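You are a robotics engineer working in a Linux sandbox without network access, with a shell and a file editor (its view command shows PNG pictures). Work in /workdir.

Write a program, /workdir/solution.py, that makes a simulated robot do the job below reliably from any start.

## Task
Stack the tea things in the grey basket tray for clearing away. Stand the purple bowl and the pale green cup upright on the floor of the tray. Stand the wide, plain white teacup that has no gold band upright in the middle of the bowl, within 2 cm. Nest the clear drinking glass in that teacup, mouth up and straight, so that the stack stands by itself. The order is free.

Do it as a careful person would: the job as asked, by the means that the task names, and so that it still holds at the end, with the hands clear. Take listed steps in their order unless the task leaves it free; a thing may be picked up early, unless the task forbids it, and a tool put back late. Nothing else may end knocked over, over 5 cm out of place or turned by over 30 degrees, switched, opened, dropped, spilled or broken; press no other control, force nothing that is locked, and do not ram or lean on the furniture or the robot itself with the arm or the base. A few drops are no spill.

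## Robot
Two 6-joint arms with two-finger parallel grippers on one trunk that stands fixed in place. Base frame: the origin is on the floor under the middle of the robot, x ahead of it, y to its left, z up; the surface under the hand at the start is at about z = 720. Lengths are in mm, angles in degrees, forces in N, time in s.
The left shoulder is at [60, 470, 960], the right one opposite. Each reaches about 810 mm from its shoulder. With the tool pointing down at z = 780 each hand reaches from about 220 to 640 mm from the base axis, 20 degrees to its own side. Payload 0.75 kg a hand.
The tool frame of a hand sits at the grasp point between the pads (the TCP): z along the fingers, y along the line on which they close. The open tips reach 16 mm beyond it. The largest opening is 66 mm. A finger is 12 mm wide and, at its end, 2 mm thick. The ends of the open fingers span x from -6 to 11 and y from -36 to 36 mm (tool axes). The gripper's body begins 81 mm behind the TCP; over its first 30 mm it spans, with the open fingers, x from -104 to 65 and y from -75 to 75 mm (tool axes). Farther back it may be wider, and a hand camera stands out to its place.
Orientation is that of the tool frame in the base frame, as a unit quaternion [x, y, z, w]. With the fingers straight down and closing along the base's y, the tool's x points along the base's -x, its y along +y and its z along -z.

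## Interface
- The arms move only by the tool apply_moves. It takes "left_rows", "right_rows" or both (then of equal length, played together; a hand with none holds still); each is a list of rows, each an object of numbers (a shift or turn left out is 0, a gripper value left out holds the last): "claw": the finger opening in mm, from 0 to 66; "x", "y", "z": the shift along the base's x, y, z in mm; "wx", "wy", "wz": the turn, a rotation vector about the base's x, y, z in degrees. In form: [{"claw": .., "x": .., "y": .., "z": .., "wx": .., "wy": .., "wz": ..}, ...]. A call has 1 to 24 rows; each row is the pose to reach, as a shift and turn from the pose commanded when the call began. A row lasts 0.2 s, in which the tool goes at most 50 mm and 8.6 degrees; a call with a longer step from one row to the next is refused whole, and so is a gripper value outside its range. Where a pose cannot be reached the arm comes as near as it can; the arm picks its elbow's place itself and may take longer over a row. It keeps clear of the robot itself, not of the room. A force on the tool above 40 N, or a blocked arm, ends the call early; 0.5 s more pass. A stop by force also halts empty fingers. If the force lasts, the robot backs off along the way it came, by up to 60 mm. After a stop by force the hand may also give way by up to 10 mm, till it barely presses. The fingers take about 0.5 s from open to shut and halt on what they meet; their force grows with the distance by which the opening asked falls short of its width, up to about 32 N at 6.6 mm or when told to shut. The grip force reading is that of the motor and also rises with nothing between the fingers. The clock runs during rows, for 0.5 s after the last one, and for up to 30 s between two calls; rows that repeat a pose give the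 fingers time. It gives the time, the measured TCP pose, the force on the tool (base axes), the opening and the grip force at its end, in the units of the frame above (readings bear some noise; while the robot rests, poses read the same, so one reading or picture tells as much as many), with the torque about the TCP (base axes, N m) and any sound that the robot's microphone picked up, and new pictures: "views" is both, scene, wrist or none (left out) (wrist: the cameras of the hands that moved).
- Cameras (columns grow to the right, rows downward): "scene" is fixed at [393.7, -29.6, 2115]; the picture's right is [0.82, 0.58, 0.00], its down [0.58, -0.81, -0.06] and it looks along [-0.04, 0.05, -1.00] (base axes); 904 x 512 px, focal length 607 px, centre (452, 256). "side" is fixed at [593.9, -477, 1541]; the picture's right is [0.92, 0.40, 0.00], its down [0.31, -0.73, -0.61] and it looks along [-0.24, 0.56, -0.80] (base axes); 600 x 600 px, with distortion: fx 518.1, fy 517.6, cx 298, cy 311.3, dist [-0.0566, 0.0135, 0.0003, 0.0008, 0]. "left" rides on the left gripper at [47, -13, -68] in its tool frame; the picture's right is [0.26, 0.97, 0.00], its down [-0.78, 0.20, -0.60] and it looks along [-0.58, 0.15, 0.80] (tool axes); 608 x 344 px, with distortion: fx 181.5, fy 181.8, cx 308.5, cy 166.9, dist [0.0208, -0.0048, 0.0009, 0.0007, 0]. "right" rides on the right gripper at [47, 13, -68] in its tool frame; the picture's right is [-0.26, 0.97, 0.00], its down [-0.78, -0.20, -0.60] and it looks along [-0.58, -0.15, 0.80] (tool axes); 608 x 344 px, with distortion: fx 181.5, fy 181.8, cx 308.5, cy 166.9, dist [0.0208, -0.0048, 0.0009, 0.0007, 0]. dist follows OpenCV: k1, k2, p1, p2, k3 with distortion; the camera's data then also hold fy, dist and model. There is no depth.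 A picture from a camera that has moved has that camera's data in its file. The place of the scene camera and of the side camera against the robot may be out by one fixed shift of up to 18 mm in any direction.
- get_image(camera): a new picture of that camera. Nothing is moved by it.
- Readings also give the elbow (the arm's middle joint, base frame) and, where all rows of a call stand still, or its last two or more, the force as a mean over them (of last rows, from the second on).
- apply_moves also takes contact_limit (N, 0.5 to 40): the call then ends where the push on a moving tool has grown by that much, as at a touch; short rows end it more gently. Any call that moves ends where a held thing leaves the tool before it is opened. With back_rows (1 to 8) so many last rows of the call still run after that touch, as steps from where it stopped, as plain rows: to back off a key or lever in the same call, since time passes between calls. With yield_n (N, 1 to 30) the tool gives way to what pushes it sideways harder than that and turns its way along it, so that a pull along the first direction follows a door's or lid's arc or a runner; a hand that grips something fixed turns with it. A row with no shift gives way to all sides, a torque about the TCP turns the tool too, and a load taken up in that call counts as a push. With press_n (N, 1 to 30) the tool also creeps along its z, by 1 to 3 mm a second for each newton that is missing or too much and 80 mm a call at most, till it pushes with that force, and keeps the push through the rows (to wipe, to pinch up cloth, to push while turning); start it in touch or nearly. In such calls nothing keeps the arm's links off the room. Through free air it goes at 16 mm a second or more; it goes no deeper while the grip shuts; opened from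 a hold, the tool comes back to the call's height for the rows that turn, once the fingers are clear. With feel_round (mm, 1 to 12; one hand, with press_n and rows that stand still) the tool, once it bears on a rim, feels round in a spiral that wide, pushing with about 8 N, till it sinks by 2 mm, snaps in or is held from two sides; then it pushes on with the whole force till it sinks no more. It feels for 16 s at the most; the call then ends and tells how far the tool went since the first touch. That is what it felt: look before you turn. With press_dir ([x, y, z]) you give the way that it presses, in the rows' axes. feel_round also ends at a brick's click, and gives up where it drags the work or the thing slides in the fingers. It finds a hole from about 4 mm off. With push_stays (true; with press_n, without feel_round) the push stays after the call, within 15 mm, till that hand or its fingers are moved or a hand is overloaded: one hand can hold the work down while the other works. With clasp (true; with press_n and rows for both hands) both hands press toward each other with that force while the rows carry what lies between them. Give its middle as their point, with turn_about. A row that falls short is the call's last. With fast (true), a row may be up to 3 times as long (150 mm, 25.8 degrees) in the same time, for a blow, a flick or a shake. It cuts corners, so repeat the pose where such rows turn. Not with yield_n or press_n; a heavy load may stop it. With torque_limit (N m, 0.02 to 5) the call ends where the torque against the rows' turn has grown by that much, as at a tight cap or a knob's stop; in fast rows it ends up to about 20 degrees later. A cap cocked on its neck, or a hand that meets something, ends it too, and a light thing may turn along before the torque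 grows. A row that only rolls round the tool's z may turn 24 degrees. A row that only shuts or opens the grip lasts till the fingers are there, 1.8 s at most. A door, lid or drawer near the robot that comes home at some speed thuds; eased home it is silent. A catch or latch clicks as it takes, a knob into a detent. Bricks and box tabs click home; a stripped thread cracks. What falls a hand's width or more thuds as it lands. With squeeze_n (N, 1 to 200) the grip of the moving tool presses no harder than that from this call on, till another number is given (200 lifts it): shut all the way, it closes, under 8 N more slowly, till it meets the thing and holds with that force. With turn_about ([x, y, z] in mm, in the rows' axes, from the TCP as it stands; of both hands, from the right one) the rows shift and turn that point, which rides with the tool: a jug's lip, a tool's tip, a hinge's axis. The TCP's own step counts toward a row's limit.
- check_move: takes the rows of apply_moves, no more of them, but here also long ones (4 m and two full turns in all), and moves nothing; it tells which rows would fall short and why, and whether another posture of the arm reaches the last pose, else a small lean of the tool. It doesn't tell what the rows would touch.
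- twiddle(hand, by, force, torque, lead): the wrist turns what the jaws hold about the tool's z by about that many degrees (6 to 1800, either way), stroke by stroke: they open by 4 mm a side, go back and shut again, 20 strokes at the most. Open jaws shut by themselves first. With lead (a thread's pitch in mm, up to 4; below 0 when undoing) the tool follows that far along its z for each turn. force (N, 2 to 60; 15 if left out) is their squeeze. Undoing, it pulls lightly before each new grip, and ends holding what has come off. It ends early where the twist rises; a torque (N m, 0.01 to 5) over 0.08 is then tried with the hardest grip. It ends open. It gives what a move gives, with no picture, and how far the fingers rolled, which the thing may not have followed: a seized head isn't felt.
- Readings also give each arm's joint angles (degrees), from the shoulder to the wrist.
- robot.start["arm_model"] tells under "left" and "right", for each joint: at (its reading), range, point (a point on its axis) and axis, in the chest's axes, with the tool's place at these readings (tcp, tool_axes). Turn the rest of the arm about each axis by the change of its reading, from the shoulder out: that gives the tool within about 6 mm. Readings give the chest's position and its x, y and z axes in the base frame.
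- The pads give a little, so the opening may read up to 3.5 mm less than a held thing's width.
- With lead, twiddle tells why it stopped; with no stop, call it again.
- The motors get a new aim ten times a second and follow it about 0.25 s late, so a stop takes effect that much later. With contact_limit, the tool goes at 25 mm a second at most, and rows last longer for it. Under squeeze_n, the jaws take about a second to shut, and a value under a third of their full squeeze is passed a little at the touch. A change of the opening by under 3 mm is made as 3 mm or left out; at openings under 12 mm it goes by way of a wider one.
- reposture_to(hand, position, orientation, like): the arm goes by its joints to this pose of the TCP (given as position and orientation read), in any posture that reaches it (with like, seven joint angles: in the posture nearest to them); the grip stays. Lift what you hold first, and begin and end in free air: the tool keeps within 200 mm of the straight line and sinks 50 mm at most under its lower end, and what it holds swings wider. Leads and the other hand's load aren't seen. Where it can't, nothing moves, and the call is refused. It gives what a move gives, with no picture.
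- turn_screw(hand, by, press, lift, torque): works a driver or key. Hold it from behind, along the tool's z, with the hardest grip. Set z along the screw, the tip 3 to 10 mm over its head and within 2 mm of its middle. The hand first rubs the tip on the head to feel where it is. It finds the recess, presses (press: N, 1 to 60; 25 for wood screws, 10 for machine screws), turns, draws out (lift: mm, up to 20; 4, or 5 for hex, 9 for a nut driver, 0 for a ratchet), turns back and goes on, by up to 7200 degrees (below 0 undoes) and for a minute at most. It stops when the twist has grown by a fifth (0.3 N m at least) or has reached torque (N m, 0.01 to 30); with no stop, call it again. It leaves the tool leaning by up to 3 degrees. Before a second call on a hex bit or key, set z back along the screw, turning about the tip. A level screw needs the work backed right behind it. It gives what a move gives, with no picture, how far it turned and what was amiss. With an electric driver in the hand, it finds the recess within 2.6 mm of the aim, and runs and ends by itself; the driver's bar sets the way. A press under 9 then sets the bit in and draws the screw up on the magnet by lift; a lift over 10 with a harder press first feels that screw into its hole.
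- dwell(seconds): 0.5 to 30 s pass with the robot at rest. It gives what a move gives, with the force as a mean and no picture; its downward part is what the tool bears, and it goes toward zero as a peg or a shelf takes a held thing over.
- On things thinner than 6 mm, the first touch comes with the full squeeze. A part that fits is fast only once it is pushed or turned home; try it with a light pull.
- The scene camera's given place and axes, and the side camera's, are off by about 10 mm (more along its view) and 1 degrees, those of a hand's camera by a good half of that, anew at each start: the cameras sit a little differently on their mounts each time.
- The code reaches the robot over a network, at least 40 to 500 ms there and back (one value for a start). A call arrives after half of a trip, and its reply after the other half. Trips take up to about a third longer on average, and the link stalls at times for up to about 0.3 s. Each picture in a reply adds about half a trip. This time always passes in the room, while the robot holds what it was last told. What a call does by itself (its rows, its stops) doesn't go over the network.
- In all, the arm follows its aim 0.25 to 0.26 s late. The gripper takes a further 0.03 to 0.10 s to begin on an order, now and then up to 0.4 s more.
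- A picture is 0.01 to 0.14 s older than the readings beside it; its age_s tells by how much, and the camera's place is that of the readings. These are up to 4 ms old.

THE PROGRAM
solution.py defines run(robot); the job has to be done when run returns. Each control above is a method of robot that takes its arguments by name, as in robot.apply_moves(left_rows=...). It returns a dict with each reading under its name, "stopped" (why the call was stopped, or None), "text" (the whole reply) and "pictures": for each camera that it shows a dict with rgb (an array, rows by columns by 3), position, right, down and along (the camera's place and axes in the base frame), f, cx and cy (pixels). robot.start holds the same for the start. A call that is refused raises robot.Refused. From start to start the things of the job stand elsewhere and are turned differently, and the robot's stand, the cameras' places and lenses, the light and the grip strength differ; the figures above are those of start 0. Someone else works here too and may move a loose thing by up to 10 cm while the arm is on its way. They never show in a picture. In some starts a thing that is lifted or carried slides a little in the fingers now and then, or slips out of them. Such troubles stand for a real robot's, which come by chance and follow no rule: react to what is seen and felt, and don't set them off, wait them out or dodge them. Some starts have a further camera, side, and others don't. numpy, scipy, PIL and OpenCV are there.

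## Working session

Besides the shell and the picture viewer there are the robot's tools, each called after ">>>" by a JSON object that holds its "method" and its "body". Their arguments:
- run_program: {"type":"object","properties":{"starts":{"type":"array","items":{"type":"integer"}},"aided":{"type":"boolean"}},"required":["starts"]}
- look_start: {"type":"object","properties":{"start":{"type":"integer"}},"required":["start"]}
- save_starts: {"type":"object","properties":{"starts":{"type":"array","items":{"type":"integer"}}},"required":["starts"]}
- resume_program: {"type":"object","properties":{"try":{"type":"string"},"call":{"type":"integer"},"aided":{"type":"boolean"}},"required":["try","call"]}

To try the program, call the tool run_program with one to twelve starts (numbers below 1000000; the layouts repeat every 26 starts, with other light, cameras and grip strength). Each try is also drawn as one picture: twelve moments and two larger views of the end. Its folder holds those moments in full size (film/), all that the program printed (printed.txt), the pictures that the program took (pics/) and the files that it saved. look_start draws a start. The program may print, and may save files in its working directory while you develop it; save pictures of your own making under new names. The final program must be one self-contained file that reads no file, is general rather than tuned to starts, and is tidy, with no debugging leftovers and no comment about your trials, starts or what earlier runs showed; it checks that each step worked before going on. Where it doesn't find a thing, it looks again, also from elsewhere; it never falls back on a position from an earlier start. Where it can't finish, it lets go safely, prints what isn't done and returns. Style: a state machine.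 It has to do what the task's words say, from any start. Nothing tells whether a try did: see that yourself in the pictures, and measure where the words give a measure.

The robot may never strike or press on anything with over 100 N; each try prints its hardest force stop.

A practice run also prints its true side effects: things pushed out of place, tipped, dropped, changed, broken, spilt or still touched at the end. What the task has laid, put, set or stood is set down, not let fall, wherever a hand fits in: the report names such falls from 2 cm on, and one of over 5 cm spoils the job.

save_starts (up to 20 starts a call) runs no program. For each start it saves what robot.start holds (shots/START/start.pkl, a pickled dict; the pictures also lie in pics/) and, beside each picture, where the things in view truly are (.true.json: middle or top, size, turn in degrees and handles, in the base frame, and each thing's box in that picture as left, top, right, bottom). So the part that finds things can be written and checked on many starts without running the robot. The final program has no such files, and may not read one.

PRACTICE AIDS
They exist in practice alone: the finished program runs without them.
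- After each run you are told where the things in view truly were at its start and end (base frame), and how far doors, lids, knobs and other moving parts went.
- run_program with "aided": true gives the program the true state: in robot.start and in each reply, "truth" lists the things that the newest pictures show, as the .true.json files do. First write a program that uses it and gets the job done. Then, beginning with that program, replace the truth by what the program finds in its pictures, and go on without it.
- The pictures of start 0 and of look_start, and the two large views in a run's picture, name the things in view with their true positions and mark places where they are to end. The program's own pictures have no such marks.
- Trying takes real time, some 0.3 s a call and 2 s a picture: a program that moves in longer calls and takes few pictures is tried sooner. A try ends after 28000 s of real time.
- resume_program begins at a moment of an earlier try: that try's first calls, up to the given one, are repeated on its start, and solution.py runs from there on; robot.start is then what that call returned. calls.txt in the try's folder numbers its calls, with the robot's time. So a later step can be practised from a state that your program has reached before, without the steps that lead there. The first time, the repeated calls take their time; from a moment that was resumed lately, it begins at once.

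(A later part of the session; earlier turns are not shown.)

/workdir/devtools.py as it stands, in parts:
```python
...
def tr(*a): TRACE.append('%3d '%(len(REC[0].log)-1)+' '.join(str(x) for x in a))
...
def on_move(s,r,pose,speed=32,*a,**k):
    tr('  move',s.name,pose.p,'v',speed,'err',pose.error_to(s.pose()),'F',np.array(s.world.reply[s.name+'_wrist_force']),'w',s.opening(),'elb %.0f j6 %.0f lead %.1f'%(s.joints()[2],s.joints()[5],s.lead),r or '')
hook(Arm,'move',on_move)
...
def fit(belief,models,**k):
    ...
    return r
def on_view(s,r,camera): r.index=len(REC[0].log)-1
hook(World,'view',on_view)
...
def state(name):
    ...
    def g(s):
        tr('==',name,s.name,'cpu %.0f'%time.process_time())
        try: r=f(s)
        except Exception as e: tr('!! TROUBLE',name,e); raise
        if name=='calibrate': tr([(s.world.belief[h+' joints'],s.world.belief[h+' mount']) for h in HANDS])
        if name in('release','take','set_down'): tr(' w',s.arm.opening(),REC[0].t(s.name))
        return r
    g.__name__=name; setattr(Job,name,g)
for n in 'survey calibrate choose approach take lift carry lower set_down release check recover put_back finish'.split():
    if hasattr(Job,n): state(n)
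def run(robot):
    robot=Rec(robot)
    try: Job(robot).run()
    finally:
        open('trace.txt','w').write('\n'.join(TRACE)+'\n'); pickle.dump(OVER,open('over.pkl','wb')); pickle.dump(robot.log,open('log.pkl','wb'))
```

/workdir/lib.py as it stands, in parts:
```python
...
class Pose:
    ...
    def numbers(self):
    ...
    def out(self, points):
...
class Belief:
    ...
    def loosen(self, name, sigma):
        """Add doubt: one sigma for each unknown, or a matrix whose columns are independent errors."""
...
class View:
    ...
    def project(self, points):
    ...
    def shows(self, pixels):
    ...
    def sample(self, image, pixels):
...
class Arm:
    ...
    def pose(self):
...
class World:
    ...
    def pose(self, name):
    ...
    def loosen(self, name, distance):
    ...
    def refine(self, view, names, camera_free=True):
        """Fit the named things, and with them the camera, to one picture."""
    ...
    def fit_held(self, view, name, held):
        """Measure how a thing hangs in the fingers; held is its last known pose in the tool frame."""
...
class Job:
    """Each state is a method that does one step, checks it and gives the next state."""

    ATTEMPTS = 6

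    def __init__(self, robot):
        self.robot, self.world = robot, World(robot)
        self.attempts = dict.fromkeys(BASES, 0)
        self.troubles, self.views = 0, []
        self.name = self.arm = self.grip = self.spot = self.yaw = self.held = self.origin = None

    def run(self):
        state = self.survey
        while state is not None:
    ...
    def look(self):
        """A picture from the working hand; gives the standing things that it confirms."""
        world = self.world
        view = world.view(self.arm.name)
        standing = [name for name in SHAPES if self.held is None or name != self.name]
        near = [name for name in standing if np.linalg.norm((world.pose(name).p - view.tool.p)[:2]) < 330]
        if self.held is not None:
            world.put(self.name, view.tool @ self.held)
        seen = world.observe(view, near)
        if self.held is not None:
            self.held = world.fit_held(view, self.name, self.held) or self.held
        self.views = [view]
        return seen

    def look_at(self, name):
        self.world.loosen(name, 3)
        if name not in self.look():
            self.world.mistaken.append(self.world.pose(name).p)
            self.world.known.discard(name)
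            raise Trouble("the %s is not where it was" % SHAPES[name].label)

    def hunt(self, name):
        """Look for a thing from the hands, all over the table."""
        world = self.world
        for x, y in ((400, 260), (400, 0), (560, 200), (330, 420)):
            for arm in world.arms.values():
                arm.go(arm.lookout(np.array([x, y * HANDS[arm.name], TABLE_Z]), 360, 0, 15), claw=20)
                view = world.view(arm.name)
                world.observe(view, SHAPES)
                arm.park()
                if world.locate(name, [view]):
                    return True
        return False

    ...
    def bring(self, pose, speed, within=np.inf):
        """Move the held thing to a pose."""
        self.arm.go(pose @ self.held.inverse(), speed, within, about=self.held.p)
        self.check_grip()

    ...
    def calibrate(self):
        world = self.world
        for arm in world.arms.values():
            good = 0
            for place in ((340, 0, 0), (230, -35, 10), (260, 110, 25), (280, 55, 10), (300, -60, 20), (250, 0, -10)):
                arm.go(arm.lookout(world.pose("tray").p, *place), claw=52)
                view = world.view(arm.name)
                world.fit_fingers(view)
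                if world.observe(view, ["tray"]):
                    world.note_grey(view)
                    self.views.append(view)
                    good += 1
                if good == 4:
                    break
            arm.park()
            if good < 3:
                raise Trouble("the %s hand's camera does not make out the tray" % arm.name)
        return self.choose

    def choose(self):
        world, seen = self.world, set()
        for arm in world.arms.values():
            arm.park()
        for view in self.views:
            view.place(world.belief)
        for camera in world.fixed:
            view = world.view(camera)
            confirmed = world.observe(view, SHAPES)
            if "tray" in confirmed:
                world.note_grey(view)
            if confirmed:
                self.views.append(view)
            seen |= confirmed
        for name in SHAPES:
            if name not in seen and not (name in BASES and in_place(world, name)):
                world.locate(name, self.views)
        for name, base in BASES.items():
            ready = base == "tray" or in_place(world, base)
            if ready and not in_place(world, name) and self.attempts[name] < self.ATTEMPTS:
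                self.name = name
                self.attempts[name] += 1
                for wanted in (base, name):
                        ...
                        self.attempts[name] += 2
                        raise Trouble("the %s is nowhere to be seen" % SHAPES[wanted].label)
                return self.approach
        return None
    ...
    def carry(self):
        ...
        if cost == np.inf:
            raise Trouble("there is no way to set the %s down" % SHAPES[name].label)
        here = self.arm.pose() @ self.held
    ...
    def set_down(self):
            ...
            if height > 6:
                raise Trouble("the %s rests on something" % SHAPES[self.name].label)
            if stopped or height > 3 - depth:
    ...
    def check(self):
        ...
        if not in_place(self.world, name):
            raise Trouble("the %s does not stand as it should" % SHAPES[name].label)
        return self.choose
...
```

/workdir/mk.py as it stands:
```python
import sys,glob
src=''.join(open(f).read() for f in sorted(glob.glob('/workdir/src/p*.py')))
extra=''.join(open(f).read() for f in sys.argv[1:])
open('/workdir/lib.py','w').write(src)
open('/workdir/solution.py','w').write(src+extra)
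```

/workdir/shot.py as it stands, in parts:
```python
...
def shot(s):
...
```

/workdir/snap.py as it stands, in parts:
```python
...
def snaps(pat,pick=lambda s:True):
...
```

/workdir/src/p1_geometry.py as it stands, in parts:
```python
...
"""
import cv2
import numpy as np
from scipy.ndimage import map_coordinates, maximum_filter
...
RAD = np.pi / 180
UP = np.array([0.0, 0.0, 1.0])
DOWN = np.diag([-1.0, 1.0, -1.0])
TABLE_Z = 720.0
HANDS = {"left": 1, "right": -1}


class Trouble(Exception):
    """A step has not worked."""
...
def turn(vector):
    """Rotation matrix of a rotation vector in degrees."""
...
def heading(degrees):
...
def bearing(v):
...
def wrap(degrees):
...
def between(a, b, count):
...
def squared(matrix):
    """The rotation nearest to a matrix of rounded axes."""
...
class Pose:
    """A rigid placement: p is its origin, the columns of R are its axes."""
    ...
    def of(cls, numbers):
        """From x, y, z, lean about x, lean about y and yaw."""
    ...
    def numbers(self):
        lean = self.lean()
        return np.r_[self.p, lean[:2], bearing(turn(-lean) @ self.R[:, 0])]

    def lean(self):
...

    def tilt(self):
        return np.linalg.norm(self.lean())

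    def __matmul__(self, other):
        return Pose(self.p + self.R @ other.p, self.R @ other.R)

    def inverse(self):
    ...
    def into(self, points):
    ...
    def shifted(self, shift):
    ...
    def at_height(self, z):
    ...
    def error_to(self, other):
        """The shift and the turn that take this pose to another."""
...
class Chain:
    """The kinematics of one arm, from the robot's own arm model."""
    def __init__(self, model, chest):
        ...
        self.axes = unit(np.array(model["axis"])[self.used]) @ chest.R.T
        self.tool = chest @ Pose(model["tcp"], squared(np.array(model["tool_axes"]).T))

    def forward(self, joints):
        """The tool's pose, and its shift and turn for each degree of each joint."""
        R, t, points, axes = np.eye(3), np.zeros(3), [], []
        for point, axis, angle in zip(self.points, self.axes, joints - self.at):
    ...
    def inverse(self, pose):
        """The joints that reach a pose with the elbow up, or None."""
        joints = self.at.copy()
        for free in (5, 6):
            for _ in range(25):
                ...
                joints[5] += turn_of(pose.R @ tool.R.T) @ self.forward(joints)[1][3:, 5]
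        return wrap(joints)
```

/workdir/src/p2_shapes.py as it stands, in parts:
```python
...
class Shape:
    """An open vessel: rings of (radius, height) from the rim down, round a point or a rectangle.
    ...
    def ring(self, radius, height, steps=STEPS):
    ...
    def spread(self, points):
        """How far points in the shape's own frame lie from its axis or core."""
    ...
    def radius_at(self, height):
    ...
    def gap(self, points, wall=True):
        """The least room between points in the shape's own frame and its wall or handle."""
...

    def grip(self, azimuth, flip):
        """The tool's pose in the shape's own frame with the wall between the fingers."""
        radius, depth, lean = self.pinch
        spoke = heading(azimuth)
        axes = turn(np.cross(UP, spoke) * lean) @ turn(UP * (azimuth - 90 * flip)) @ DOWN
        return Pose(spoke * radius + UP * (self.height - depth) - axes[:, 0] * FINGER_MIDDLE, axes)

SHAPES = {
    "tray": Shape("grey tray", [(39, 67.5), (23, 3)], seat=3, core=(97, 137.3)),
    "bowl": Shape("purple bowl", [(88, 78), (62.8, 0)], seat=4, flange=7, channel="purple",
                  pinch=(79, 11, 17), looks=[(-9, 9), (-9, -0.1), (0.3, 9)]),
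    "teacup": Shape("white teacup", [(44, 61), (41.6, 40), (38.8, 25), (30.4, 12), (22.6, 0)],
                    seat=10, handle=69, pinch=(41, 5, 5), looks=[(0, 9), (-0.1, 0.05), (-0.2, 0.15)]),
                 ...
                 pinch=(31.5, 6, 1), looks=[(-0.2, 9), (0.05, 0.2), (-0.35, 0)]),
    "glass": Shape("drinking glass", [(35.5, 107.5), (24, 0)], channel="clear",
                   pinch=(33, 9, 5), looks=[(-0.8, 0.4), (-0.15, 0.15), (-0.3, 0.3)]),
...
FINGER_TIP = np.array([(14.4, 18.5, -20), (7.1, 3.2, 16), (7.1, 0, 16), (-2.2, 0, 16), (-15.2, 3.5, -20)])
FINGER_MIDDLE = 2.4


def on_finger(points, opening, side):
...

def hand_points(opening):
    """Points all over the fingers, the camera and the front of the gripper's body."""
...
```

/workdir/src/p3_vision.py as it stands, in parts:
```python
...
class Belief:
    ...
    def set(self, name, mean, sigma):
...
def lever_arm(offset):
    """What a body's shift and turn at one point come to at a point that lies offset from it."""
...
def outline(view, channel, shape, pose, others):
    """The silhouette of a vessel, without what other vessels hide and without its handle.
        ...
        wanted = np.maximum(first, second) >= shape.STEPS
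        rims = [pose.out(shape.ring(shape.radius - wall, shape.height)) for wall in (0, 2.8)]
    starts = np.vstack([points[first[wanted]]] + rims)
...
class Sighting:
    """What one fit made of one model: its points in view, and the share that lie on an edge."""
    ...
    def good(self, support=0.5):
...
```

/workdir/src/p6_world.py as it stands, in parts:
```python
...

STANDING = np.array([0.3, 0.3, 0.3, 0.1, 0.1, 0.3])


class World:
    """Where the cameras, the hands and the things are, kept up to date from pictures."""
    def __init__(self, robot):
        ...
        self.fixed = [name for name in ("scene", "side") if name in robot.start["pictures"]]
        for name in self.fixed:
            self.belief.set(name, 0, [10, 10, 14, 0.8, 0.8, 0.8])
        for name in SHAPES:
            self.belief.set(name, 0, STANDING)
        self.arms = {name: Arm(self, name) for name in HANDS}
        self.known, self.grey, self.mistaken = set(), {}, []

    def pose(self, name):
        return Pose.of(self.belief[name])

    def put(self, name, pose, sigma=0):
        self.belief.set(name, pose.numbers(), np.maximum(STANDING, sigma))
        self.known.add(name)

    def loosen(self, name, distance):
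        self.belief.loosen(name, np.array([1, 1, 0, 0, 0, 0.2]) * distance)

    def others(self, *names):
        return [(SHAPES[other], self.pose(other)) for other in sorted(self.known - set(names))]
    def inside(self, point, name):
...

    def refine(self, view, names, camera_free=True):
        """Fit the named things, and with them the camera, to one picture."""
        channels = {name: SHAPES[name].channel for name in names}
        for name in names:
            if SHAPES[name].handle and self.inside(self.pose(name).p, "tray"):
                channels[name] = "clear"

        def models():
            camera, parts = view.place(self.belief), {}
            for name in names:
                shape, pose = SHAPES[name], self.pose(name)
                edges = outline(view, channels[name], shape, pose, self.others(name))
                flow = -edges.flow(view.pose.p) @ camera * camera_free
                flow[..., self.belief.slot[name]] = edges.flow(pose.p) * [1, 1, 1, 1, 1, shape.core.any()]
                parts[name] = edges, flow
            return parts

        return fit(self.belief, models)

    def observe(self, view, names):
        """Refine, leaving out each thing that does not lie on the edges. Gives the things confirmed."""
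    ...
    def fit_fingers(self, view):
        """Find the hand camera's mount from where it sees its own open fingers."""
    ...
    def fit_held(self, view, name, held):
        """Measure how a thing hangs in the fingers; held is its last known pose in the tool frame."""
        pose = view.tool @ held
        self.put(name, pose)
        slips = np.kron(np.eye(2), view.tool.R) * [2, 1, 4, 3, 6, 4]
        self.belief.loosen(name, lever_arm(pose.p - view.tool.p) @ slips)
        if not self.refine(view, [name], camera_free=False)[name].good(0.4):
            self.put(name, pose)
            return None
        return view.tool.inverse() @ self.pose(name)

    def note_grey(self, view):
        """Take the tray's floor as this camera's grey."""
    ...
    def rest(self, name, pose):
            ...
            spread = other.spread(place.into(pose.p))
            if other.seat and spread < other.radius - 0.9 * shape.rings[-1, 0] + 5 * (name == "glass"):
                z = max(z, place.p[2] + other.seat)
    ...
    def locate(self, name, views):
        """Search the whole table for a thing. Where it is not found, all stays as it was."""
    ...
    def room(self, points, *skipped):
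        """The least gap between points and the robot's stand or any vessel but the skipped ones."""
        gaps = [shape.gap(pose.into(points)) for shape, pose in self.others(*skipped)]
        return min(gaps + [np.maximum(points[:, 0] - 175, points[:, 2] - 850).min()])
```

```bash
cd /workdir && cat > e6.py <<'EOF'
from snap import *
# radial profile of edge strength round the glass's rim, after fitting
SHAPES['glass']=sh=Shape('g',[(35.8,107.7),(27.3,0)],channel='clear',pinch=(33,9,5))
rs=np.arange(30,38.6,0.5)
print(rs)
for s,w,v in snaps('01[12]',lambda s:s['name']=='glass' and s['state'] in('take','lift')):
    if s['held'] is None: w.loosen('glass',2); r=w.refine(v,['glass'])['glass'].support
    else: r=w.fit_held(v,'glass',s['held']); r=(s['grip']@r).numbers()
    p=w.pose('glass'); im=v.channels['clear']; prof=[]
    for rad in rs:
        a,b=(v.project(p.out(sh.ring(rad+d,107.7,144))) for d in(-.3,.3)); ok=v.shows(a)&v.shows(b)
        prof.append(np.mean(np.minimum(np.abs(v.sample(im,a)-v.sample(im,b))[ok],10)))
    print(np.array(prof),s['run'][-1],s['state'],r)
EOF
python3 e6.py
```

```text
[ 30.0  30.5  31.0  31.5  32.0  32.5  33.0  33.5  34.0  34.5  35.0  35.5  36.0  36.5  37.0  37.5  38.0  38.5]
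[  4.7   4.4   5.4   5.3   4.5   4.5   5.5   6.8   7.3   6.0   5.6   8.5   7.3   6.2   5.3   4.8   3.7   2.9] 0 take 0.6359447004608295
[  4.6   4.0   4.7   5.1   4.6   6.2   7.2   7.5   6.6   6.4   5.6   8.1   7.9   6.1   5.1   3.9   3.3   3.5] 0 lift [ -1.6  -2.0   2.8  -1.4   0.9  -0.4]
[  4.2   3.6   4.2   3.9   4.4   4.6   6.3   6.1   6.9   5.9   5.2   7.8   8.5   5.1   3.9   3.1   3.2   3.1] 2 take 0.7325102880658436
[  3.5   3.3   3.5   3.8   4.7   4.8   5.7   6.3   6.9   6.1   5.3   8.5   8.9   4.3   3.9   3.2   3.4   3.3] 2 lift [  2.8   1.1   1.3   0.0  -0.8   0.3]
[  3.9   3.6   3.8   3.9   4.4   5.3   7.0   7.9   6.4   6.6   5.6   8.3   8.5   3.9   2.7   2.9   2.7   2.9] 3 take 0.746031746031746
[  3.9   3.6   3.1   4.1   4.8   5.1   7.0   9.2   8.2   8.0   6.8   9.4   9.6   4.5   3.2   2.8   2.8   2.5] 3 lift [  2.2   1.5   0.4   1.2  -0.8   1.0]
[  4.0   3.7   3.7   4.1   4.5   5.0   7.3   7.0   6.5   4.4   4.7   7.6   7.6   5.3   4.4   3.1   2.8   2.3] 4 take 0.7383966244725738
[  3.0   2.9   3.0   3.4   3.7   5.0   7.1   6.4   5.3   4.0   4.8   8.6   8.6   4.3   3.7   3.2   2.4   1.9] 4 lift [  0.1  -0.3   1.9   0.1  -0.5  -0.0]
[  4.1   4.4   4.9   5.1   5.3   6.4   7.3   5.9   7.1   5.6   5.4   7.4   7.7   6.5   5.1   3.7   3.1   2.7] 5 take 0.7333333333333333
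[  4.9   4.5   5.0   5.3   6.6   6.6   6.2   6.6   5.6   6.4   6.2   7.7   8.0   6.6   6.1   4.6   3.0   2.7] 5 lift [  1.9   0.9  -1.9   0.1   0.3   1.1]
[  4.0   4.0   4.8   4.5   4.7   5.7   7.9   8.8   7.2   6.3   5.8   9.0   8.2   5.2   4.1   3.7   3.9   3.5] 6 take 0.8407079646017699
[  4.8   4.4   4.7   4.6   4.9   6.6   7.8   9.3   8.2   5.4   6.1   9.5   8.9   5.6   5.3   4.9   4.3   3.7] 6 lift [  0.7   1.1   0.2   0.6  -0.2   0.1]
```

```bash
cd /workdir && cp -r src old/src012 && python3 - <<'EOF'
import re
def sub(f,a,b):
    s=open('/workdir/src/'+f).read(); assert s.count(a)==1,(f,a,s.count(a)); open('/workdir/src/'+f,'w').write(s.replace(a,b))
g='p1_geometry.py'
sub(g,'import cv2\n','from functools import lru_cache\nfrom itertools import product\n\nimport cv2\n')
sub(g,'TABLE_Z = 720.0\n','TABLE_Z = 720.0\nCLEAR_Z = 885.0\n')
sub(g,'''    def tilt(self):
        return np.linalg.norm(self.lean())
''','''    def tilt(self):
        return np.linalg.norm(self.lean())

    def upright(self):
        return Pose(self.p, turn(-self.lean()) @ self.R)
''')
sub(g,'''        lean = self.lean()
        return np.r_[self.p, lean[:2], bearing(turn(-lean) @ self.R[:, 0])]
''','''        return np.r_[self.p, self.lean()[:2], bearing(self.upright().R[:, 0])]
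''')
sub(g,'''        self.tool = chest @ Pose(model["tcp"], squared(np.array(model["tool_axes"]).T))
''','''        self.tool = chest @ Pose(model["tcp"], squared(np.array(model["tool_axes"]).T))
        self.shoulder, elbow, wrist = self.points[[1, 2, 4]]
        self.reach = np.linalg.norm(elbow - self.shoulder) + np.linalg.norm(wrist - elbow)
        self.wrist = self.tool.into(wrist)
''')
sub(g,'''        joints = self.at.copy()
        for free''','''        if np.linalg.norm(pose.out(self.wrist) - self.shoulder) > self.reach:
            return None
        joints = self.at.copy()
        for free''')
sub(g,'''        return wrap(joints)
''','''        return wrap(joints)

    def follow(self, joints, poses):
        """The joints along a way of poses that starts near the given joints."""
        track = []
        for pose in poses:
            for _ in range(2):
                tool, jacobian = self.forward(joints)
                joints = joints + np.clip(np.linalg.lstsq(jacobian, tool.error_to(pose), rcond=1e-3)[0], -15, 15)
            track.append(joints)
        return np.array(track)
''')
s='p2_shapes.py'
sub(s,'''    def grip(self, azimuth, flip):
        """The tool's pose in the shape's own frame with the wall between the fingers."""
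        radius, depth, lean = self.pinch
        spoke = heading(azimuth)
        axes = turn(np.cross(UP, spoke) * lean) @ turn(UP * (azimuth - 90 * flip)) @ DOWN
''','''    def grip(self, azimuth, flip, pitch):
        """The tool's pose in the shape's own frame with the wall between the fingers."""
        radius, depth, lean = self.pinch
        spoke = heading(azimuth)
        axes = turn(np.cross(UP, spoke) * lean) @ turn(UP * (azimuth - 90 * flip)) @ DOWN @ turn([0, pitch, 0])
''')
sub(s,'[(35.5, 107.5), (24, 0)]','[(35.8, 107.7), (27.3, 0)]')
sub(s,'FINGER_MIDDLE = 2.4\n','FINGER_MIDDLE = 2.4\nHAND_CAMERA = np.array([47.0, 0.0, -68.0])\n')
sub(s,'def hand_points(opening):','@lru_cache(maxsize=None)\ndef hand_points(opening):')
v='p3_vision.py'
sub(v,'for wall in (0, 2.8)]','for wall in (0, 2.5)]')
w='p6_world.py'
sub(w,'''        for name in self.fixed:
            self.belief.set(name, 0, [10, 10, 14, 0.8, 0.8, 0.8])
        for name in SHAPES:
            self.belief.set(name, 0, STANDING)
        self.arms = {name: Arm(self, name) for name in HANDS}
        self.known, self.grey, self.mistaken = set(), {}, []
''','''        self.arms = {name: Arm(self, name) for name in HANDS}
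        self.known, self.grey, self.mistaken = set(), {}, []
        self.forget()

    def forget(self):
        self.known.clear()
        self.grey.clear()
        for name in self.fixed:
            self.belief.set(name, 0, [10, 10, 14, 0.8, 0.8, 0.8])
        for name in SHAPES:
            self.belief.set(name, 0, STANDING)
        for arm in self.arms.values():
            arm.forget()
''')
sub(w,'''    def refine(self, view, names, camera_free=True):
        """Fit the named things, and with them the camera, to one picture."""
        channels = {name: SHAPES[name].channel for name in names}
        for name in names:
            if SHAPES[name].handle and self.inside(self.pose(name).p, "tray"):
                channels[name] = "clear"

        def models():
            camera, parts = view.place(self.belief), {}
            for name in names:
                shape, pose = SHAPES[name], self.pose(name)
                edges = outline(view, channels[name], shape, pose, self.others(name))
                flow = -edges.flow(view.pose.p) @ camera * camera_free
                flow[..., self.belief.slot[name]] = edges.flow(pose.p) * [1, 1, 1, 1, 1, shape.core.any()]
                parts[name] = edges, flow
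            return parts

        return fit(self.belief, models)
''','''    def edges(self, view, name):
        """A thing's outline; over the pale tray a pale cup may be lighter or darker than its ground."""
        shape, pose = SHAPES[name], self.pose(name)
        channel = "clear" if shape.handle and self.inside(pose.p, "tray") else shape.channel
        return outline(view, channel, shape, pose, self.others(name))

    def refine(self, view, names, camera_free=True):
        """Fit the named things, and with them the camera, to one picture."""
        def models():
            camera, parts = view.place(self.belief), {}
            for name in names:
                edges, telling = self.edges(view, name), [1, 1, 1, 1, 1, SHAPES[name].core.any()]
                flow = -edges.flow(view.pose.p) @ camera * camera_free
                flow[..., self.belief.slot[name]] = edges.flow(self.pose(name).p) * telling
                parts[name] = edges, flow
            return parts

        return fit(self.belief, models)
''')
sub(w,'''        """Measure how a thing hangs in the fingers; held is its last known pose in the tool frame."""
        pose = view.tool @ held
        self.put(name, pose)
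        slips = np.kron(np.eye(2), view.tool.R) * [2, 1, 4, 3, 6, 4]
        self.belief.loosen(name, lever_arm(pose.p - view.tool.p) @ slips)
        if not self.refine(view, [name], camera_free=False)[name].good(0.4):
            self.put(name, pose)
            return None
        return view.tool.inverse() @ self.pose(name)
''','''        """A thing's pose in the tool frame: the last known one, unless the picture shows that it has slid."""
        pose = view.tool @ held
        self.put(name, pose)
        before = Sighting(self.edges(view, name)).support
        slips = np.kron(np.eye(2), view.tool.R) * [3, 1, 5, 1.5, 6, 4]
        self.belief.loosen(name, lever_arm(pose.p - view.tool.p) @ slips)
        if self.refine(view, [name], camera_free=False)[name].good(max(0.45, before + 0.06)):
            pose = self.pose(name)
        self.put(name, pose)
        return view.tool.inverse() @ pose
''')
sub(w,'''other.radius - 0.9 * shape.rings[-1, 0] + 5 * (name == "glass"):''','''other.radius - 0.8 * shape.rings[-1, 0]:''')
sub(w,'''        return min(gaps + [np.maximum(points[:, 0] - 175, points[:, 2] - 850).min()])''','''        return min(gaps + [(points[:, ::2] - STAND_CORNER).max(1).min()])''')
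sub(w,'STANDING = np.array([0.3, 0.3, 0.3, 0.1, 0.1, 0.3])\n','STANDING = np.array([0.3, 0.3, 0.3, 0.1, 0.1, 0.3])\nSTAND_CORNER = np.array([175.0, 850.0])\n')
EOF
cat > src/p5_arm.py <<'EOF'


# -------------------------------------------------------------------- arms

class Arm:
    """One arm. Its poses are true ones: the readings corrected by what the pictures have shown.

    A soft joint sags under the weight that it bears and trails by its friction, so commands lead by both.
    SAG and DRAG are in degrees for each mm by which a degree of the joint lifts the tool.
    """

    SAG = np.array([0, 0.17, 0.06, 0, 0, 0])
    DRAG = np.array([0, 0.115, 0, 0, 0, 0])
    FRICTION = np.array([0.18, 0.2, 0.43, 0.13, 0.2, 0.17])
    LONGEST_CALL = 21

    def __init__(self, world, name):
        self.world, self.belief, self.name = world, world.belief, name
        start = world.reply
        chest = Pose(start["chest position"], squared(np.array(start["chest axes"]).T))
        self.chain = Chain(start["arm_model"][name], chest)
        self.trend = np.zeros(6)

    def forget(self):
        self.belief.set(self.name + " joints", 0, [1.2, 0.8, 1, 3, 2.5, 3])
        self.belief.set(self.name + " mount", 0, [5, 5, 4, 0.5, 0.5, 0.3])
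        self.forget_play()

    def forget_play(self):
        self.belief.set(self.name + " play", 0, [1, 1, 1, 0.2, 0.2, 0.2])

    def joints(self):
        return np.array(self.world.reply[self.name + "_joint angles"])[self.chain.used]

    def opening(self):
        return self.world.reply[self.name + "_grip_width"]

    def true_pose(self, joints):
        tool, moves = self.chain.forward(joints + self.belief[self.name + " joints"])
        play = self.belief[self.name + " play"]
        return Pose(tool.p + play[:3], turn(play[3:]) @ tool.R), moves

    def pose(self):
        return self.true_pose(self.joints())[0]

    def joints_for(self, pose):
        """The readings at which the tool is truly at the pose, or None."""
        play = self.belief[self.name + " play"]
        joints = self.chain.inverse(Pose(pose.p - play[:3], turn(-play[3:]) @ pose.R))
        return None if joints is None else joints - self.belief[self.name + " joints"]

    def distance(self, points):
        """How far points lie from the shoulder, seen from above."""
        return np.linalg.norm((points - self.chain.shoulder)[..., :2], axis=-1)

    def strain(self, pose):
        """How awkward a pose is: near full stretch, folded tight or with the hand spun far."""
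        joints = self.joints_for(pose)
        low, high = self.chain.range.T
        if joints is None or joints[2] < 32 or (joints < low + 8).any() or (joints > high - 8).any():
            return np.inf
        return (max(0, 60 - joints[2], 2 * (joints[2] - 105)) / 10) ** 2 + (joints[5] / 130) ** 4

    def waypoints(self, pose, speed, about):
        """A straight move of a point that rides with the tool, in eased legs of one call each."""
        now, goal = self.joints(), self.joints_for(pose)
        if goal is None:
            raise Trouble("a pose is out of the %s arm's reach" % self.name)
        here, moves = self.chain.forward(now)
        start, end = here @ Pose(about), self.chain.forward(goal)[0] @ Pose(about)
        change = Pose(end.p - start.p, end.R @ start.R.T).numbers()
        spin = (goal - now)[[0, 5]] @ moves[5, [0, 5]]
        change[5] = spin + wrap(change[5] - spin)
        length = max(np.linalg.norm(change[:3]) / speed, np.linalg.norm(change[3:]) / min(6, speed / 2.5))
        legs = int(1.5 * length / self.LONGEST_CALL) + 1
        share = np.linspace(0, 1, max(2, int(1.5 * length / legs) + 1) + 1)
        share -= 0.5 * np.sin(2 * np.pi * share) / (2 * np.pi)
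        steps = [[Pose.of(change * (leg + part) / legs) for part in share] for leg in range(legs)]
        return [[Pose(start.p + step.p, step.R @ start.R) @ Pose(-about) for step in leg] for leg in steps]

    def command(self, joints):
        """The pose to command for the arm to stand at these readings, given each joint's last way."""
        lift = self.chain.forward(joints)[1][2]
        lead = self.SAG * lift + self.trend * (self.FRICTION + self.DRAG * np.abs(lift))
        return self.chain.forward(joints + lead)[0]

    def move(self, pose, speed=30, claw=None, about=np.zeros(3)):
        """Go to a pose at about speed mm a row. Gives why the arm was stopped, or None."""
        for leg in self.waypoints(pose, speed, about):
            start, track, steps = self.command(self.joints()), self.chain.follow(self.joints(), leg), []
            moving = np.ptp(track, axis=0) > 0.12
            for row, joints in enumerate(track):
                ahead = track[min(row + 3, len(track) - 1)] - joints
                wanted = np.where(moving & (np.abs(ahead) > 0.02), np.sign(ahead), self.trend)
                self.trend += np.clip(wanted - self.trend, -0.7, 0.7) if row else wanted - self.trend
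                steps.append(start.error_to(self.command(joints)))
            stopped = self.play(steps + steps[-1:], claw)
            if stopped:
                return stopped
        return None

    def play(self, steps, claw=None):
        rows = [dict(zip(("x", "y", "z", "wx", "wy", "wz"), map(float, step))) for step in steps]
        if claw is not None:
            rows = [dict(row, claw=float(claw)) for row in rows]
        self.world.reply = self.world.robot.apply_moves(**{self.name + "_rows": rows})
        return self.world.reply["stopped"]

    def go(self, pose, speed=30, within=np.inf, **options):
        """Move through free air, then take up what the soft joints have left undone."""
        for _ in range(3):
            stopped = self.move(pose, speed, **options)
            if stopped:
                raise Trouble("the %s arm was stopped: %s" % (self.name, stopped))
            if self.miss(pose) < within:
                break

    def miss(self, pose):
        return np.linalg.norm(self.pose().error_to(pose) * [1, 1, 0.5, 1.5, 1.5, 0.5])

    def grip(self, claw):
        self.play([np.zeros(6)] * 3, claw)

    def back_off(self, distance):
        self.go(self.pose() @ Pose(-UP * distance), 8)

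    def park(self):
        here, rest = self.pose(), Pose([270, 450 * HANDS[self.name], 1040], DOWN)
        if here.p[2] < CLEAR_Z - 10:
            self.go(here.at_height(CLEAR_Z), 20)
        if np.linalg.norm(here.p - rest.p) > 60:
            self.go(rest)

    def lookout(self, point, height, spin=0, pitch=0):
        """A pose from which the hand's camera has a point in clear view from that far above."""
        way = bearing(point - self.chain.shoulder)
        axes = turn(UP * (way + spin * HANDS[self.name])) @ turn([0, pitch, 0]) @ DOWN
        gaze = axes @ [-0.33, 0, 0.94]
        pose = Pose(point + gaze * height / gaze[2] - axes @ HAND_CAMERA, axes)
        shifts = [heading(way) * distance for distance in np.arange(-200, 201, 20)]
        return min((pose.shifted(shift) for shift in shifts),
                   key=lambda option: self.strain(option) + (np.linalg.norm(option.p - pose.p) / 30) ** 2)
EOF
cat > src/p7_plan.py <<'EOF'


# ---------------------------------------------------------------- planning

BASES = {"bowl": "tray", "cup": "tray", "teacup": "bowl", "glass": "teacup"}
CLAW_TO_TAKE = {"bowl": 40, "cup": 28, "teacup": 30, "glass": 30}
CLAW_TO_LEAVE = {"bowl": 32, "cup": 24, "teacup": 20, "glass": 30}
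OFF_CENTRE = {"teacup": 16, "glass": 9}
ANGLES = range(0, 360, 15)


def in_place(world, name):
    """Whether a thing stands upright where the task wants it."""
    base = BASES[name]
    if not {name, base} <= world.known:
        return False
    pose = world.pose(name)
    foot = world.pose(base).into(pose.p)
    if pose.tilt() > 6 or abs(foot[2] - SHAPES[base].seat) > 6:
        return False
    if base != "tray":
        return np.linalg.norm(foot[:2]) < OFF_CENTRE[name]
    return world.inside(pose.p, "tray") and not (name == "cup" and world.inside(pose.p, "bowl"))


def ready(world, base):
    """Whether things may be stood in a base."""
    return base in world.known and (base == "tray" or in_place(world, base) and ready(world, BASES[base]))


def tightness(gap, wanted=12):
    return np.where(gap < 0.5, np.inf, 14 * np.maximum(0, 1 - gap / wanted) ** 2)


def tray_spots(world):
    """The places, in the tray's frame, where bowl and cup have the most room within easy reach.

    Both arms have to reach the bowl; the cup needs only the arm that is nearest to it.
    """
    tray, frame, arms = SHAPES["tray"], world.pose("tray"), list(world.arms.values())
    grid = np.array(list(product(range(-84, 85, 6), range(-126, 127, 6), [tray.seat])), float)
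    spots, costs = {}, {}
    for name in ("bowl", "cup"):
        if name == "cup" and name in world.known:
            arms = [min(arms, key=lambda arm: arm.distance(world.pose("cup").p))]
        reach = np.max([arm.distance(frame.out(grid)) for arm in arms], 0)
        walls = tray.core + tray.rings[-1, 0] - 2 - np.abs(grid[:, :2]) - SHAPES[name].radius_at(30)
        spots[name], costs[name] = grid, (np.maximum(0, reach - 520) / 35) ** 2 + tightness(walls, 28).sum(1)
        if in_place(world, name):
            spots[name], costs[name] = frame.into(world.pose(name).p)[None], np.zeros(1)
    gaps = cdist(spots["bowl"], spots["cup"]) - SHAPES["bowl"].radius - SHAPES["cup"].radius
    total = costs["bowl"][:, None] + costs["cup"] + tightness(gaps, 32)
    bowl, cup = np.unravel_index(np.argmin(total), total.shape)
    return {"bowl": spots["bowl"][bowl], "cup": spots["cup"][cup]}


def spot_for(world, name):
    """Where a thing's foot belongs, in its base's frame."""
    return tray_spots(world)[name] if BASES[name] == "tray" else UP * SHAPES[BASES[name]].seat


def goal_pose(world, name, spot, yaw):
    """Where a thing is to stand; the teacup goes a little off the middle, to give its handle room."""
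    aside = 6.0 if name == "teacup" else 0.0
    return Pose(world.pose(BASES[name]).out(spot) - heading(yaw) * aside, turn(UP * yaw))


def above(tool):
    """The pose from which the hand comes down to a thing."""
    return tool.at_height(max(CLEAR_Z + 10, tool.p[2] + 90))


def hand_cost(world, arm, name, tool, claw):
    """What speaks against a pose of the hand at a thing, and against the way down to it."""
    strain = arm.strain(above(tool))
    if strain < np.inf:
        strain = (strain + arm.strain(tool)) / 2
    if strain == np.inf:
        return strain
    hand = tool.out(hand_points(claw))
    return strain + tightness(min(world.room(hand - tool.R[:, 2] * back, name) for back in (0, 20)))


def plan_placing(world, arm, name, spot, grip):
    """The cost and the yaw of the best way to set down a thing that is held by this grip."""
    start, options = arm.joints_for(world.pose(name) @ grip), []
    for yaw in ANGLES:
        goal = goal_pose(world, name, spot, yaw)
        cost = hand_cost(world, arm, name, goal @ grip, CLAW_TO_LEAVE[name])
        if cost < np.inf and name == "cup":
            cost += tightness(world.room(goal.out(SHAPES[name].handle_points), name) - 5)
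        if cost < np.inf and start is not None:
            cost += abs(arm.joints_for(goal @ grip)[5] - start[5]) / 100
        options.append((cost, yaw))
    return min(options)


def plan_taking(world, name, spot):
    """The arm and the grip with which a thing is best taken up and set down."""
    shape, pose, claw = SHAPES[name], world.pose(name), CLAW_TO_TAKE[name]
    least, best = np.inf, None
    for pitch, arm, flip in product((0, -20, 20), world.arms.values(), (-1, 1)):
        extra = abs(pitch) / 7 + arm.distance(pose.p) / 100
        if extra >= least:
            continue
        grips = [shape.grip(azimuth, flip, pitch) for azimuth in ANGLES]
        costs = [extra + hand_cost(world, arm, name, pose @ grip, claw)
                 + tightness(shape.gap(grip.out(hand_points(claw)), wall=False), 20) for grip in grips]
        for index in np.argsort(costs)[:6:2]:
            if costs[index] < least:
                total = costs[index] + plan_placing(world, arm, name, spot, grips[index])[0]
                if total < least:
                    least, best = total, (arm, grips[index])
    if best is None:
        raise Trouble("no grip on the %s will do" % shape.label)
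    return best


def carry_height(world, name, start, end):
    """How high a thing's foot has to be to pass over all that is near the straight way."""
    way, sweep = between(start, end, 20), max(SHAPES[name].radius, SHAPES[name].handle) + 25
    tops = [pose.p[2] + shape.height for shape, pose in world.others(name)
            if shape.spread(pose.into(way)).min() < max(shape.radius, shape.handle) + sweep]
    return max(tops + [TABLE_Z + 50]) + 22
EOF
cat > src/p8_job.py <<'EOF'


# ------------------------------------------------------- the state machine

class Job:
    """Each state is a method that does one step, checks it and gives the next state.

    name is the thing in work and base what it is being taken to, or None while it is being put back.
    held is its pose in the tool frame for as long as it is in the fingers.
    """

    ATTEMPTS = 7
    TROUBLES = 30
    LOOKOUTS = ((340, 0, 0), (230, -35, 10), (260, 110, 25), (280, 55, 10), (300, -60, 20), (250, 0, -10))

    def __init__(self, robot):
        self.robot, self.world = robot, World(robot)
        self.attempts, self.setbacks, self.views = dict.fromkeys(BASES, 0), 0, []
        self.name = self.base = self.arm = self.grip = self.held = self.origin = self.spot = self.yaw = None
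        self.calibrated = False

    def run(self):
        state, troubles = self.survey, 0
        while state is not None:
            try:
                state = state()
            except (Trouble, self.robot.Refused) as trouble:
                print("%s: %s" % (state.__name__, trouble))
                troubles += 1
                if troubles < self.TROUBLES or self.held is not None:
                    state = self.recover
                else:
                    state = None if state == self.give_up else self.give_up
        for name, base in BASES.items():
            if not (in_place(self.world, name) and ready(self.world, base)):
                print("Not done: the %s does not stand in the %s." % (SHAPES[name].label, SHAPES[base].label))

    # Looking

    def standing(self):
        return [name for name in SHAPES if self.held is None or name != self.name]

    def look(self):
        """A picture from the working hand; gives the standing things that it confirms."""
        world = self.world
        view = world.view(self.arm.name)
        self.views = [view]
        if self.held is not None:
            world.put(self.name, view.tool @ self.held)
        seen = world.observe(view, [name for name in self.standing()
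                                    if np.linalg.norm((world.pose(name).p - view.tool.p)[:2]) < 330])
        if self.held is not None:
            self.held = world.fit_held(view, self.name, self.held)
        return seen

    def look_at(self, name):
        self.world.loosen(name, 3)
        if name not in self.look():
            self.world.mistaken.append(self.world.pose(name).p)
            self.world.known.discard(name)
            raise Trouble("the %s is not where it was" % SHAPES[name].label)

    def look_from(self, arm, point, *place):
        arm.go(arm.lookout(point, *place), claw=52)
        return self.world.view(arm.name)

    def overview(self):
        """Confirm the standing things in the fixed cameras, and search for those that are not there."""
        world, seen = self.world, set()
        for camera in world.fixed:
            view = world.view(camera)
            confirmed = world.observe(view, self.standing())
            if "tray" in confirmed:
                world.note_grey(view)
            self.views.append(view)
            seen |= confirmed
        for view in self.views:
            view.place(world.belief)
        placed = {name for name in BASES if in_place(world, name)}
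        for name in self.standing():
            if name not in seen and (name not in placed or BASES[name] not in placed | seen):
                world.locate(name, self.views)
                placed.discard(name)

    def hunt(self, name):
        """Look for a thing from the hands, all over the table."""
        for (x, y), arm in product(((400, 260), (400, 0), (560, 200), (330, 420)), self.world.arms.values()):
            view = self.look_from(arm, np.array([x, y * HANDS[arm.name], TABLE_Z]), 360, 0, 15)
            self.world.observe(view, SHAPES)
            arm.park()
            if self.world.locate(name, [view]):
                return True
        return False

    # Holding

    def gripping(self):
        return 1.0 < self.arm.opening() < 9.0

    def hanging(self):
        return self.arm.pose() @ self.held

    def goal(self):
        return self.origin if self.base is None else goal_pose(self.world, self.name, self.spot, self.yaw)

    def bring(self, pose, speed, within=np.inf):
        """Move the held thing to a pose."""
        self.arm.go(pose @ self.held.inverse(), speed, within, about=self.held.p)
        if not self.gripping():
            raise Trouble("the %s has left the fingers" % SHAPES[self.name].label)

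    def bring_over(self, goal):
        """Carry the held thing, upright and clear of all else, to above a pose."""
        start = self.hanging().upright()
        middle = (start.p + goal.p) / 2
        first, second = (carry_height(self.world, self.name, end, middle) for end in (start.p, goal.p))
        if start.p[2] < first - 5:
            self.bring(start.at_height(first), 14)
        spins = [self.arm.joints_for(pose @ self.held.inverse()) for pose in (start, goal)]
        if first != second and all(joints is not None for joints in spins):
            halfway = self.arm.true_pose(np.mean(spins, 0))[0] @ self.held
            self.bring(Pose(middle, halfway.upright().R).at_height(max(first, second)), 18)
            first = second
        self.bring(goal.at_height(max(first, second)), 18)

    def bears(self, pose):
        """Ease the held thing down to a pose; whether it has come to bear on something before."""
        stopped = self.arm.move(pose @ self.held.inverse(), 4)
        return bool(stopped) or self.hanging().p[2] > pose.p[2] + 3

    # States

    def survey(self):
        """Clear the view and find the tray."""
        world = self.world
        world.forget()
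        for arm in world.arms.values():
            arm.park()
        if not any(world.locate("tray", [world.view(camera)]) for camera in world.fixed) and not self.hunt("tray"):
            return None
        world.loosen("tray", 20)
        return self.calibrate

    def calibrate(self):
        """Look at the tray from each hand in several postures, to learn how its readings are out."""
        world, self.views = self.world, []
        for arm in world.arms.values():
            views = []
            for place in self.LOOKOUTS:
                if len(views) < 4:
                    view = self.look_from(arm, world.pose("tray").p, *place)
                    world.fit_fingers(view)
                    if world.observe(view, ["tray"]):
                        world.note_grey(view)
                        views.append(view)
            arm.park()
            if len(views) < 3:
                raise Trouble("the %s hand's camera does not make out the tray" % arm.name)
            self.views += views
        self.calibrated = True
        return self.choose

    def choose(self):
        """See how all stands, and pick the next thing whose base is ready."""
        world = self.world
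        for arm in world.arms.values():
            arm.park()
        self.overview()
        for name, base in BASES.items():
            if in_place(world, name) or self.attempts[name] >= self.ATTEMPTS:
                continue
            if base == "tray" or ready(world, base):
                self.name, self.base, self.setbacks = name, base, 0
                self.attempts[name] += 1
                return self.approach if {name, base} <= world.known else self.seek
        return None

    def seek(self):
        """Look from elsewhere for a thing that the fixed cameras do not show."""
        missing = self.name if self.base in self.world.known else self.base
        if not self.hunt(missing):
            self.attempts[self.name] += 3
            raise Trouble("the %s is nowhere to be seen" % SHAPES[missing].label)
        return self.approach if self.name in self.world.known else self.choose

    def approach(self):
        world, name = self.world, self.name
        self.arm, self.grip = plan_taking(world, name, spot_for(world, name))
        self.arm.go(above(world.pose(name) @ self.grip), claw=CLAW_TO_TAKE[name])
        self.look_at(name)
        for back in (65, 38):
            self.arm.go(world.pose(name) @ self.grip @ Pose(-UP * back), 20, within=4)
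            self.look_at(name)
        return self.take

    def take(self):
        world, name, arm = self.world, self.name, self.arm
        arm.go(world.pose(name) @ self.grip, 8)
        self.look_at(name)
        self.origin = world.pose(name)
        if arm.miss(self.origin @ self.grip) > 2.5:
            arm.go(self.origin @ self.grip, 8, within=2.5)
        arm.grip(0)
        self.held = self.grip.inverse()
        if not self.gripping():
            raise Trouble("the fingers have missed the %s" % SHAPES[name].label)
        return self.lift

    def lift(self):
        self.bring(self.hanging().shifted(UP * 25), 7)
        self.look()
        return self.carry

    def carry(self):
        world, name = self.world, self.name
        if self.base is not None:
            self.spot = spot_for(world, name)
            cost, self.yaw = plan_placing(world, self.arm, name, self.spot, self.held.inverse())
            if cost == np.inf:
                raise Trouble("there is no way to set the %s down" % SHAPES[name].label)
        self.bring_over(self.goal())
        if self.base is not None:
            self.look_at(self.base)
        return self.lower

    def lower(self):
        for height in (SHAPES[self.base or "tray"].height + 8, 35, 12):
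            self.bring(self.goal().shifted(UP * height), 10, within=2.5)
            self.look()
        if self.arm.miss(self.goal().shifted(UP * 12) @ self.held.inverse()) > 3:
            self.bring(self.goal().shifted(UP * 12), 8, within=2.5)
        return self.set_down

    def set_down(self):
        goal, label = self.goal(), SHAPES[self.name].label
        if not any(self.bears(goal.shifted(-UP * depth)) for depth in (5, 10, 15, 20)):
            raise Trouble("nothing bears the %s" % label)
        if not self.gripping():
            raise Trouble("the %s has left the fingers" % label)
        if self.hanging().p[2] > goal.p[2] + 7:
            raise Trouble("the %s rests on something" % label)
        return self.release

    def release(self):
        pose = self.hanging().upright().at_height(self.goal().p[2])
        self.arm.grip(CLAW_TO_LEAVE[self.name])
        if self.gripping():
            raise Trouble("the fingers have not opened")
        self.held = None
        self.world.put(self.name, pose, [2, 2, 1.5, 3, 3, 0] if self.base == "teacup" else [3, 3, 1, 0.5, 0.5, 0])
        self.arm.back_off(45)
        return self.check

    def check(self):
        self.look_at(self.name)
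        if self.base is not None and not in_place(self.world, self.name):
            raise Trouble("the %s does not stand as it should" % SHAPES[self.name].label)
        return self.choose

    def recover(self):
        """After a failed step, try on with a thing that is still held; else get the hand clear."""
        if not self.calibrated:
            return self.survey
        if self.held is not None and self.gripping():
            self.setbacks += 1
            return self.regroup if self.setbacks < 5 else self.let_down
        if self.held is not None:
            self.held = None
            self.world.known.discard(self.name)
        if self.arm is not None and self.arm.pose().p[2] < CLEAR_Z:
            self.arm.back_off(40)
            self.look()
        return self.choose

    def regroup(self):
        """Stand back with the held thing and find its base again; failing that, put the thing back."""
        self.look()
        self.bring_over(self.origin)
        self.look()
        self.overview()
        if self.setbacks > 2 or self.base is not None and not ready(self.world, self.base):
            self.base = None
        return self.carry

    def let_down(self):
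        """The last resort: lower the held thing where it is till it bears, and let go."""
        here = self.hanging()
        try:
            any(self.bears(here.at_height(z)) for z in np.arange(here.p[2] - 7, TABLE_Z - 20, -7))
        finally:
            self.held = None
            self.world.known.discard(self.name)
        self.arm.grip(CLAW_TO_LEAVE[self.name])
        return self.recover

    def give_up(self):
        for arm in self.world.arms.values():
            arm.park()
        return None


def run(robot):
    Job(robot).run()
EOF
python3 - <<'EOF'
s=open('/workdir/devtools.py').read()
s=s.replace("'elb %.0f j6 %.0f lead %.1f'%(s.joints()[2],s.joints()[5],s.lead),r or '')","'elb %.0f j6 %.0f'%(s.joints()[2],s.joints()[5]),('STOP '+r) if r else '')")
s=s.replace("def on_view(s,r,camera): r.index=len(REC[0].log)-1","""SNAPS=[]; JOB=[None]; STATE=['']
def on_view(s,r,camera):
    r.index=len(REC[0].log)-1; j=JOB[0]
    SNAPS.append(dict(i=r.index,camera=camera,state=STATE[0],name=j.name,mean=s.belief.mean.copy(),cov=s.belief.cov.copy(),slot=dict(s.belief.slot),known=set(s.known),
        grey=dict(s.grey),held=None if j.held is None else (j.held.p,j.held.R),grip=None if j.grip is None else (j.grip.p,j.grip.R),truth=dict(REC[0].truth)))""")
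s=s.replace("        tr('==',name,","        STATE[0]=name; tr('==',name,")
s=s.replace("recover put_back finish","recover seek regroup let_down give_up")
s=s.replace("    try: Job(robot).run()","    JOB[0]=Job(robot)\n    try: JOB[0].run()")
s=s.replace("pickle.dump(OVER,","pickle.dump(SNAPS,open('snaps.pkl','wb')); pickle.dump(OVER,")
s=s.replace("        if name=='calibrate'","        if name=='approach': tr(' grip',s.arm.name,s.grip.p,'pitch %.0f'%(np.arcsin(s.grip.R[2,0])/RAD))\n        if name=='calibrate'")
open('/workdir/devtools.py','w').write(s)
EOF
python3 mk.py devtools.py; cat > e7.py <<'EOF'
# planner check over a range of tray places
from shot import *
import time
d,T=shot(1)
class R: start=d
for tray in [(376,-15,-94),(413,-83,82),(440,0,-90),(448,-22,-79),(467,-19,-91),(490,20,-80),(505,0,-100),(500,-80,-90),(460,50,-90)]:
    w=World(R)
    for k in SHAPES: w.put(k,T[k])
    w.put('tray',Pose([*tray[:2],720],turn(UP*tray[2]))); out=[]
    for name in BASES:
        t=time.process_time(); spot=spot_for(w,name)
        try: arm,grip=plan_taking(w,name,spot)
        except Trouble as e: out.append('%s FAIL'%name); break
        c,yaw=plan_placing(w,arm,name,spot,grip); g=goal_pose(w,name,spot,yaw)
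        out.append('%s %s%s p%d c%.1f e%.0f/%.0f %.0fs'%(name,arm.name[0],spot[:2].astype(int) if BASES[name]=='tray' else '',round(np.arcsin(grip.R[2,0])/RAD),c,arm.joints_for(g@grip)[2],arm.joints_for(above(g@grip))[2],time.process_time()-t))
        w.put(name,g)
    print(tray,' | '.join(out))
EOF
python3 e7.py
```

```text
(376, -15, -94) bowl l[-12 -60] p0 c0.5 e74/69 1s | cup r[60 72] p0 c0.8 e73/67 1s | teacup l p0 c2.5 e77/71 1s | glass r p0 c0.9 e65/56 1s
(413, -83, 82) bowl l[18 60] p0 c1.8 e90/85 1s | cup r[-60 -72] p0 c0.9 e83/77 1s | teacup l p0 c3.3 e60/53 1s | glass r p0 c0.6 e64/55 1s
(440, 0, -90) bowl l[  0 -60] p0 c0.6 e70/65 1s | cup r[60 78] p20 c1.8 e61/55 1s | teacup l p0 c2.5 e66/59 1s | glass r p0 c1.4 e63/54 1s
(448, -22, -79) bowl l[-18  24] p0 c0.9 e63/57 1s | cup r[  60 -102] p0 c0.3 e88/82 1s | teacup l p0 c4.9 e52/43 1s | glass r p20 c2.2 e60/51 1s
(467, -19, -91) bowl l[-18 -60] p0 c0.7 e62/56 1s | cup r[60 66] p20 c1.8 e63/57 1s | teacup l p0 c2.7 e65/58 1s | glass r p0 c1.9 e61/51 1s
(490, 20, -80) bowl l[18 36] p0 c1.1 e63/57 1s | cup r[  60 -102] p0 c0.3 e68/61 1s | teacup l p-20 c10.6 e51/44 1s | glass FAIL
(505, 0, -100) bowl l[-6 30] p0 c1.3 e66/60 1s | cup r[  60 -102] p0 c0.3 e64/57 1s | teacup l p-20 c13.0 e45/36 1s | glass FAIL
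(500, -80, -90) bowl l[-24 -66] p0 c1.4 e76/71 1s | cup r[60 60] p0 c3.0 e53/44 1s | teacup l p-20 c9.2 e58/51 1s | glass r p0 c1.2 e66/57 1s
(460, 50, -90) bowl l[24 42] p0 c0.9 e65/59 1s | cup r[  60 -102] p0 c0.4 e65/57 1s | teacup l p0 c6.5 e50/40 1s | glass FAIL
```

```bash
cd /workdir && python3 - <<'EOF'
def sub(f,a,b):
    s=open('/workdir/src/'+f).read(); assert s.count(a)==1,(f,a,s.count(a)); open('/workdir/src/'+f,'w').write(s.replace(a,b))
sub('p7_plan.py','''    for name in ("bowl", "cup"):
        if name == "cup"''','''    for name, easy, scale in (("bowl", 540, 20), ("cup", 540, 35)):
        if name == "cup"''')
sub('p7_plan.py','''        spots[name], costs[name] = grid, (np.maximum(0, reach - 520) / 35) ** 2 + tightness(walls, 28).sum(1)
''','''        spots[name], costs[name] = grid, (np.maximum(0, reach - easy) / scale) ** 2 + tightness(walls, 28).sum(1)
''')
EOF
python3 mk.py devtools.py; python3 e7.py
```

```text
(376, -15, -94) bowl l[-18 -60] p0 c0.5 e76/70 1s | cup r[60 72] p0 c0.8 e73/67 1s | teacup l p0 c2.5 e79/73 1s | glass r p0 c1.0 e68/59 1s
(413, -83, 82) bowl l[24 60] p0 c1.7 e92/87 1s | cup r[-54 -84] p0 c0.4 e76/70 1s | teacup l p0 c3.1 e60/52 1s | glass r p0 c0.6 e66/58 1s
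(440, 0, -90) bowl l[  0 -60] p0 c0.6 e70/65 1s | cup r[60 78] p20 c1.8 e61/55 1s | teacup l p0 c2.5 e66/59 1s | glass r p0 c1.4 e63/54 1s
(448, -22, -79) bowl l[-24 -60] p0 c0.7 e67/60 1s | cup r[60 66] p20 c1.8 e62/56 1s | teacup l p0 c2.6 e66/59 1s | glass r p0 c1.3 e66/57 1s
(467, -19, -91) bowl l[-18 -66] p0 c0.7 e64/58 1s | cup r[60 60] p0 c4.2 e48/38 1s | teacup l p0 c2.6 e62/54 1s | glass r p0 c1.7 e62/53 1s
(490, 20, -80) bowl l[  6 -66] p0 c0.8 e71/65 1s | cup FAIL
(505, 0, -100) bowl l[ 12 -66] p0 c0.8 e67/60 1s | cup r[60 78] p20 c4.6 e50/42 1s | teacup l p0 c3.2 e60/52 1s | glass r p0 c3.3 e54/43 1s
(500, -80, -90) bowl l[-30 -66] p0 c1.4 e78/72 1s | cup r[60 54] p0 c2.4 e56/47 1s | teacup l p-20 c9.0 e60/54 1s | glass r p0 c1.3 e64/55 1s
(460, 50, -90) bowl l[ 24 -66] p0 c0.6 e73/67 1s | cup FAIL
```

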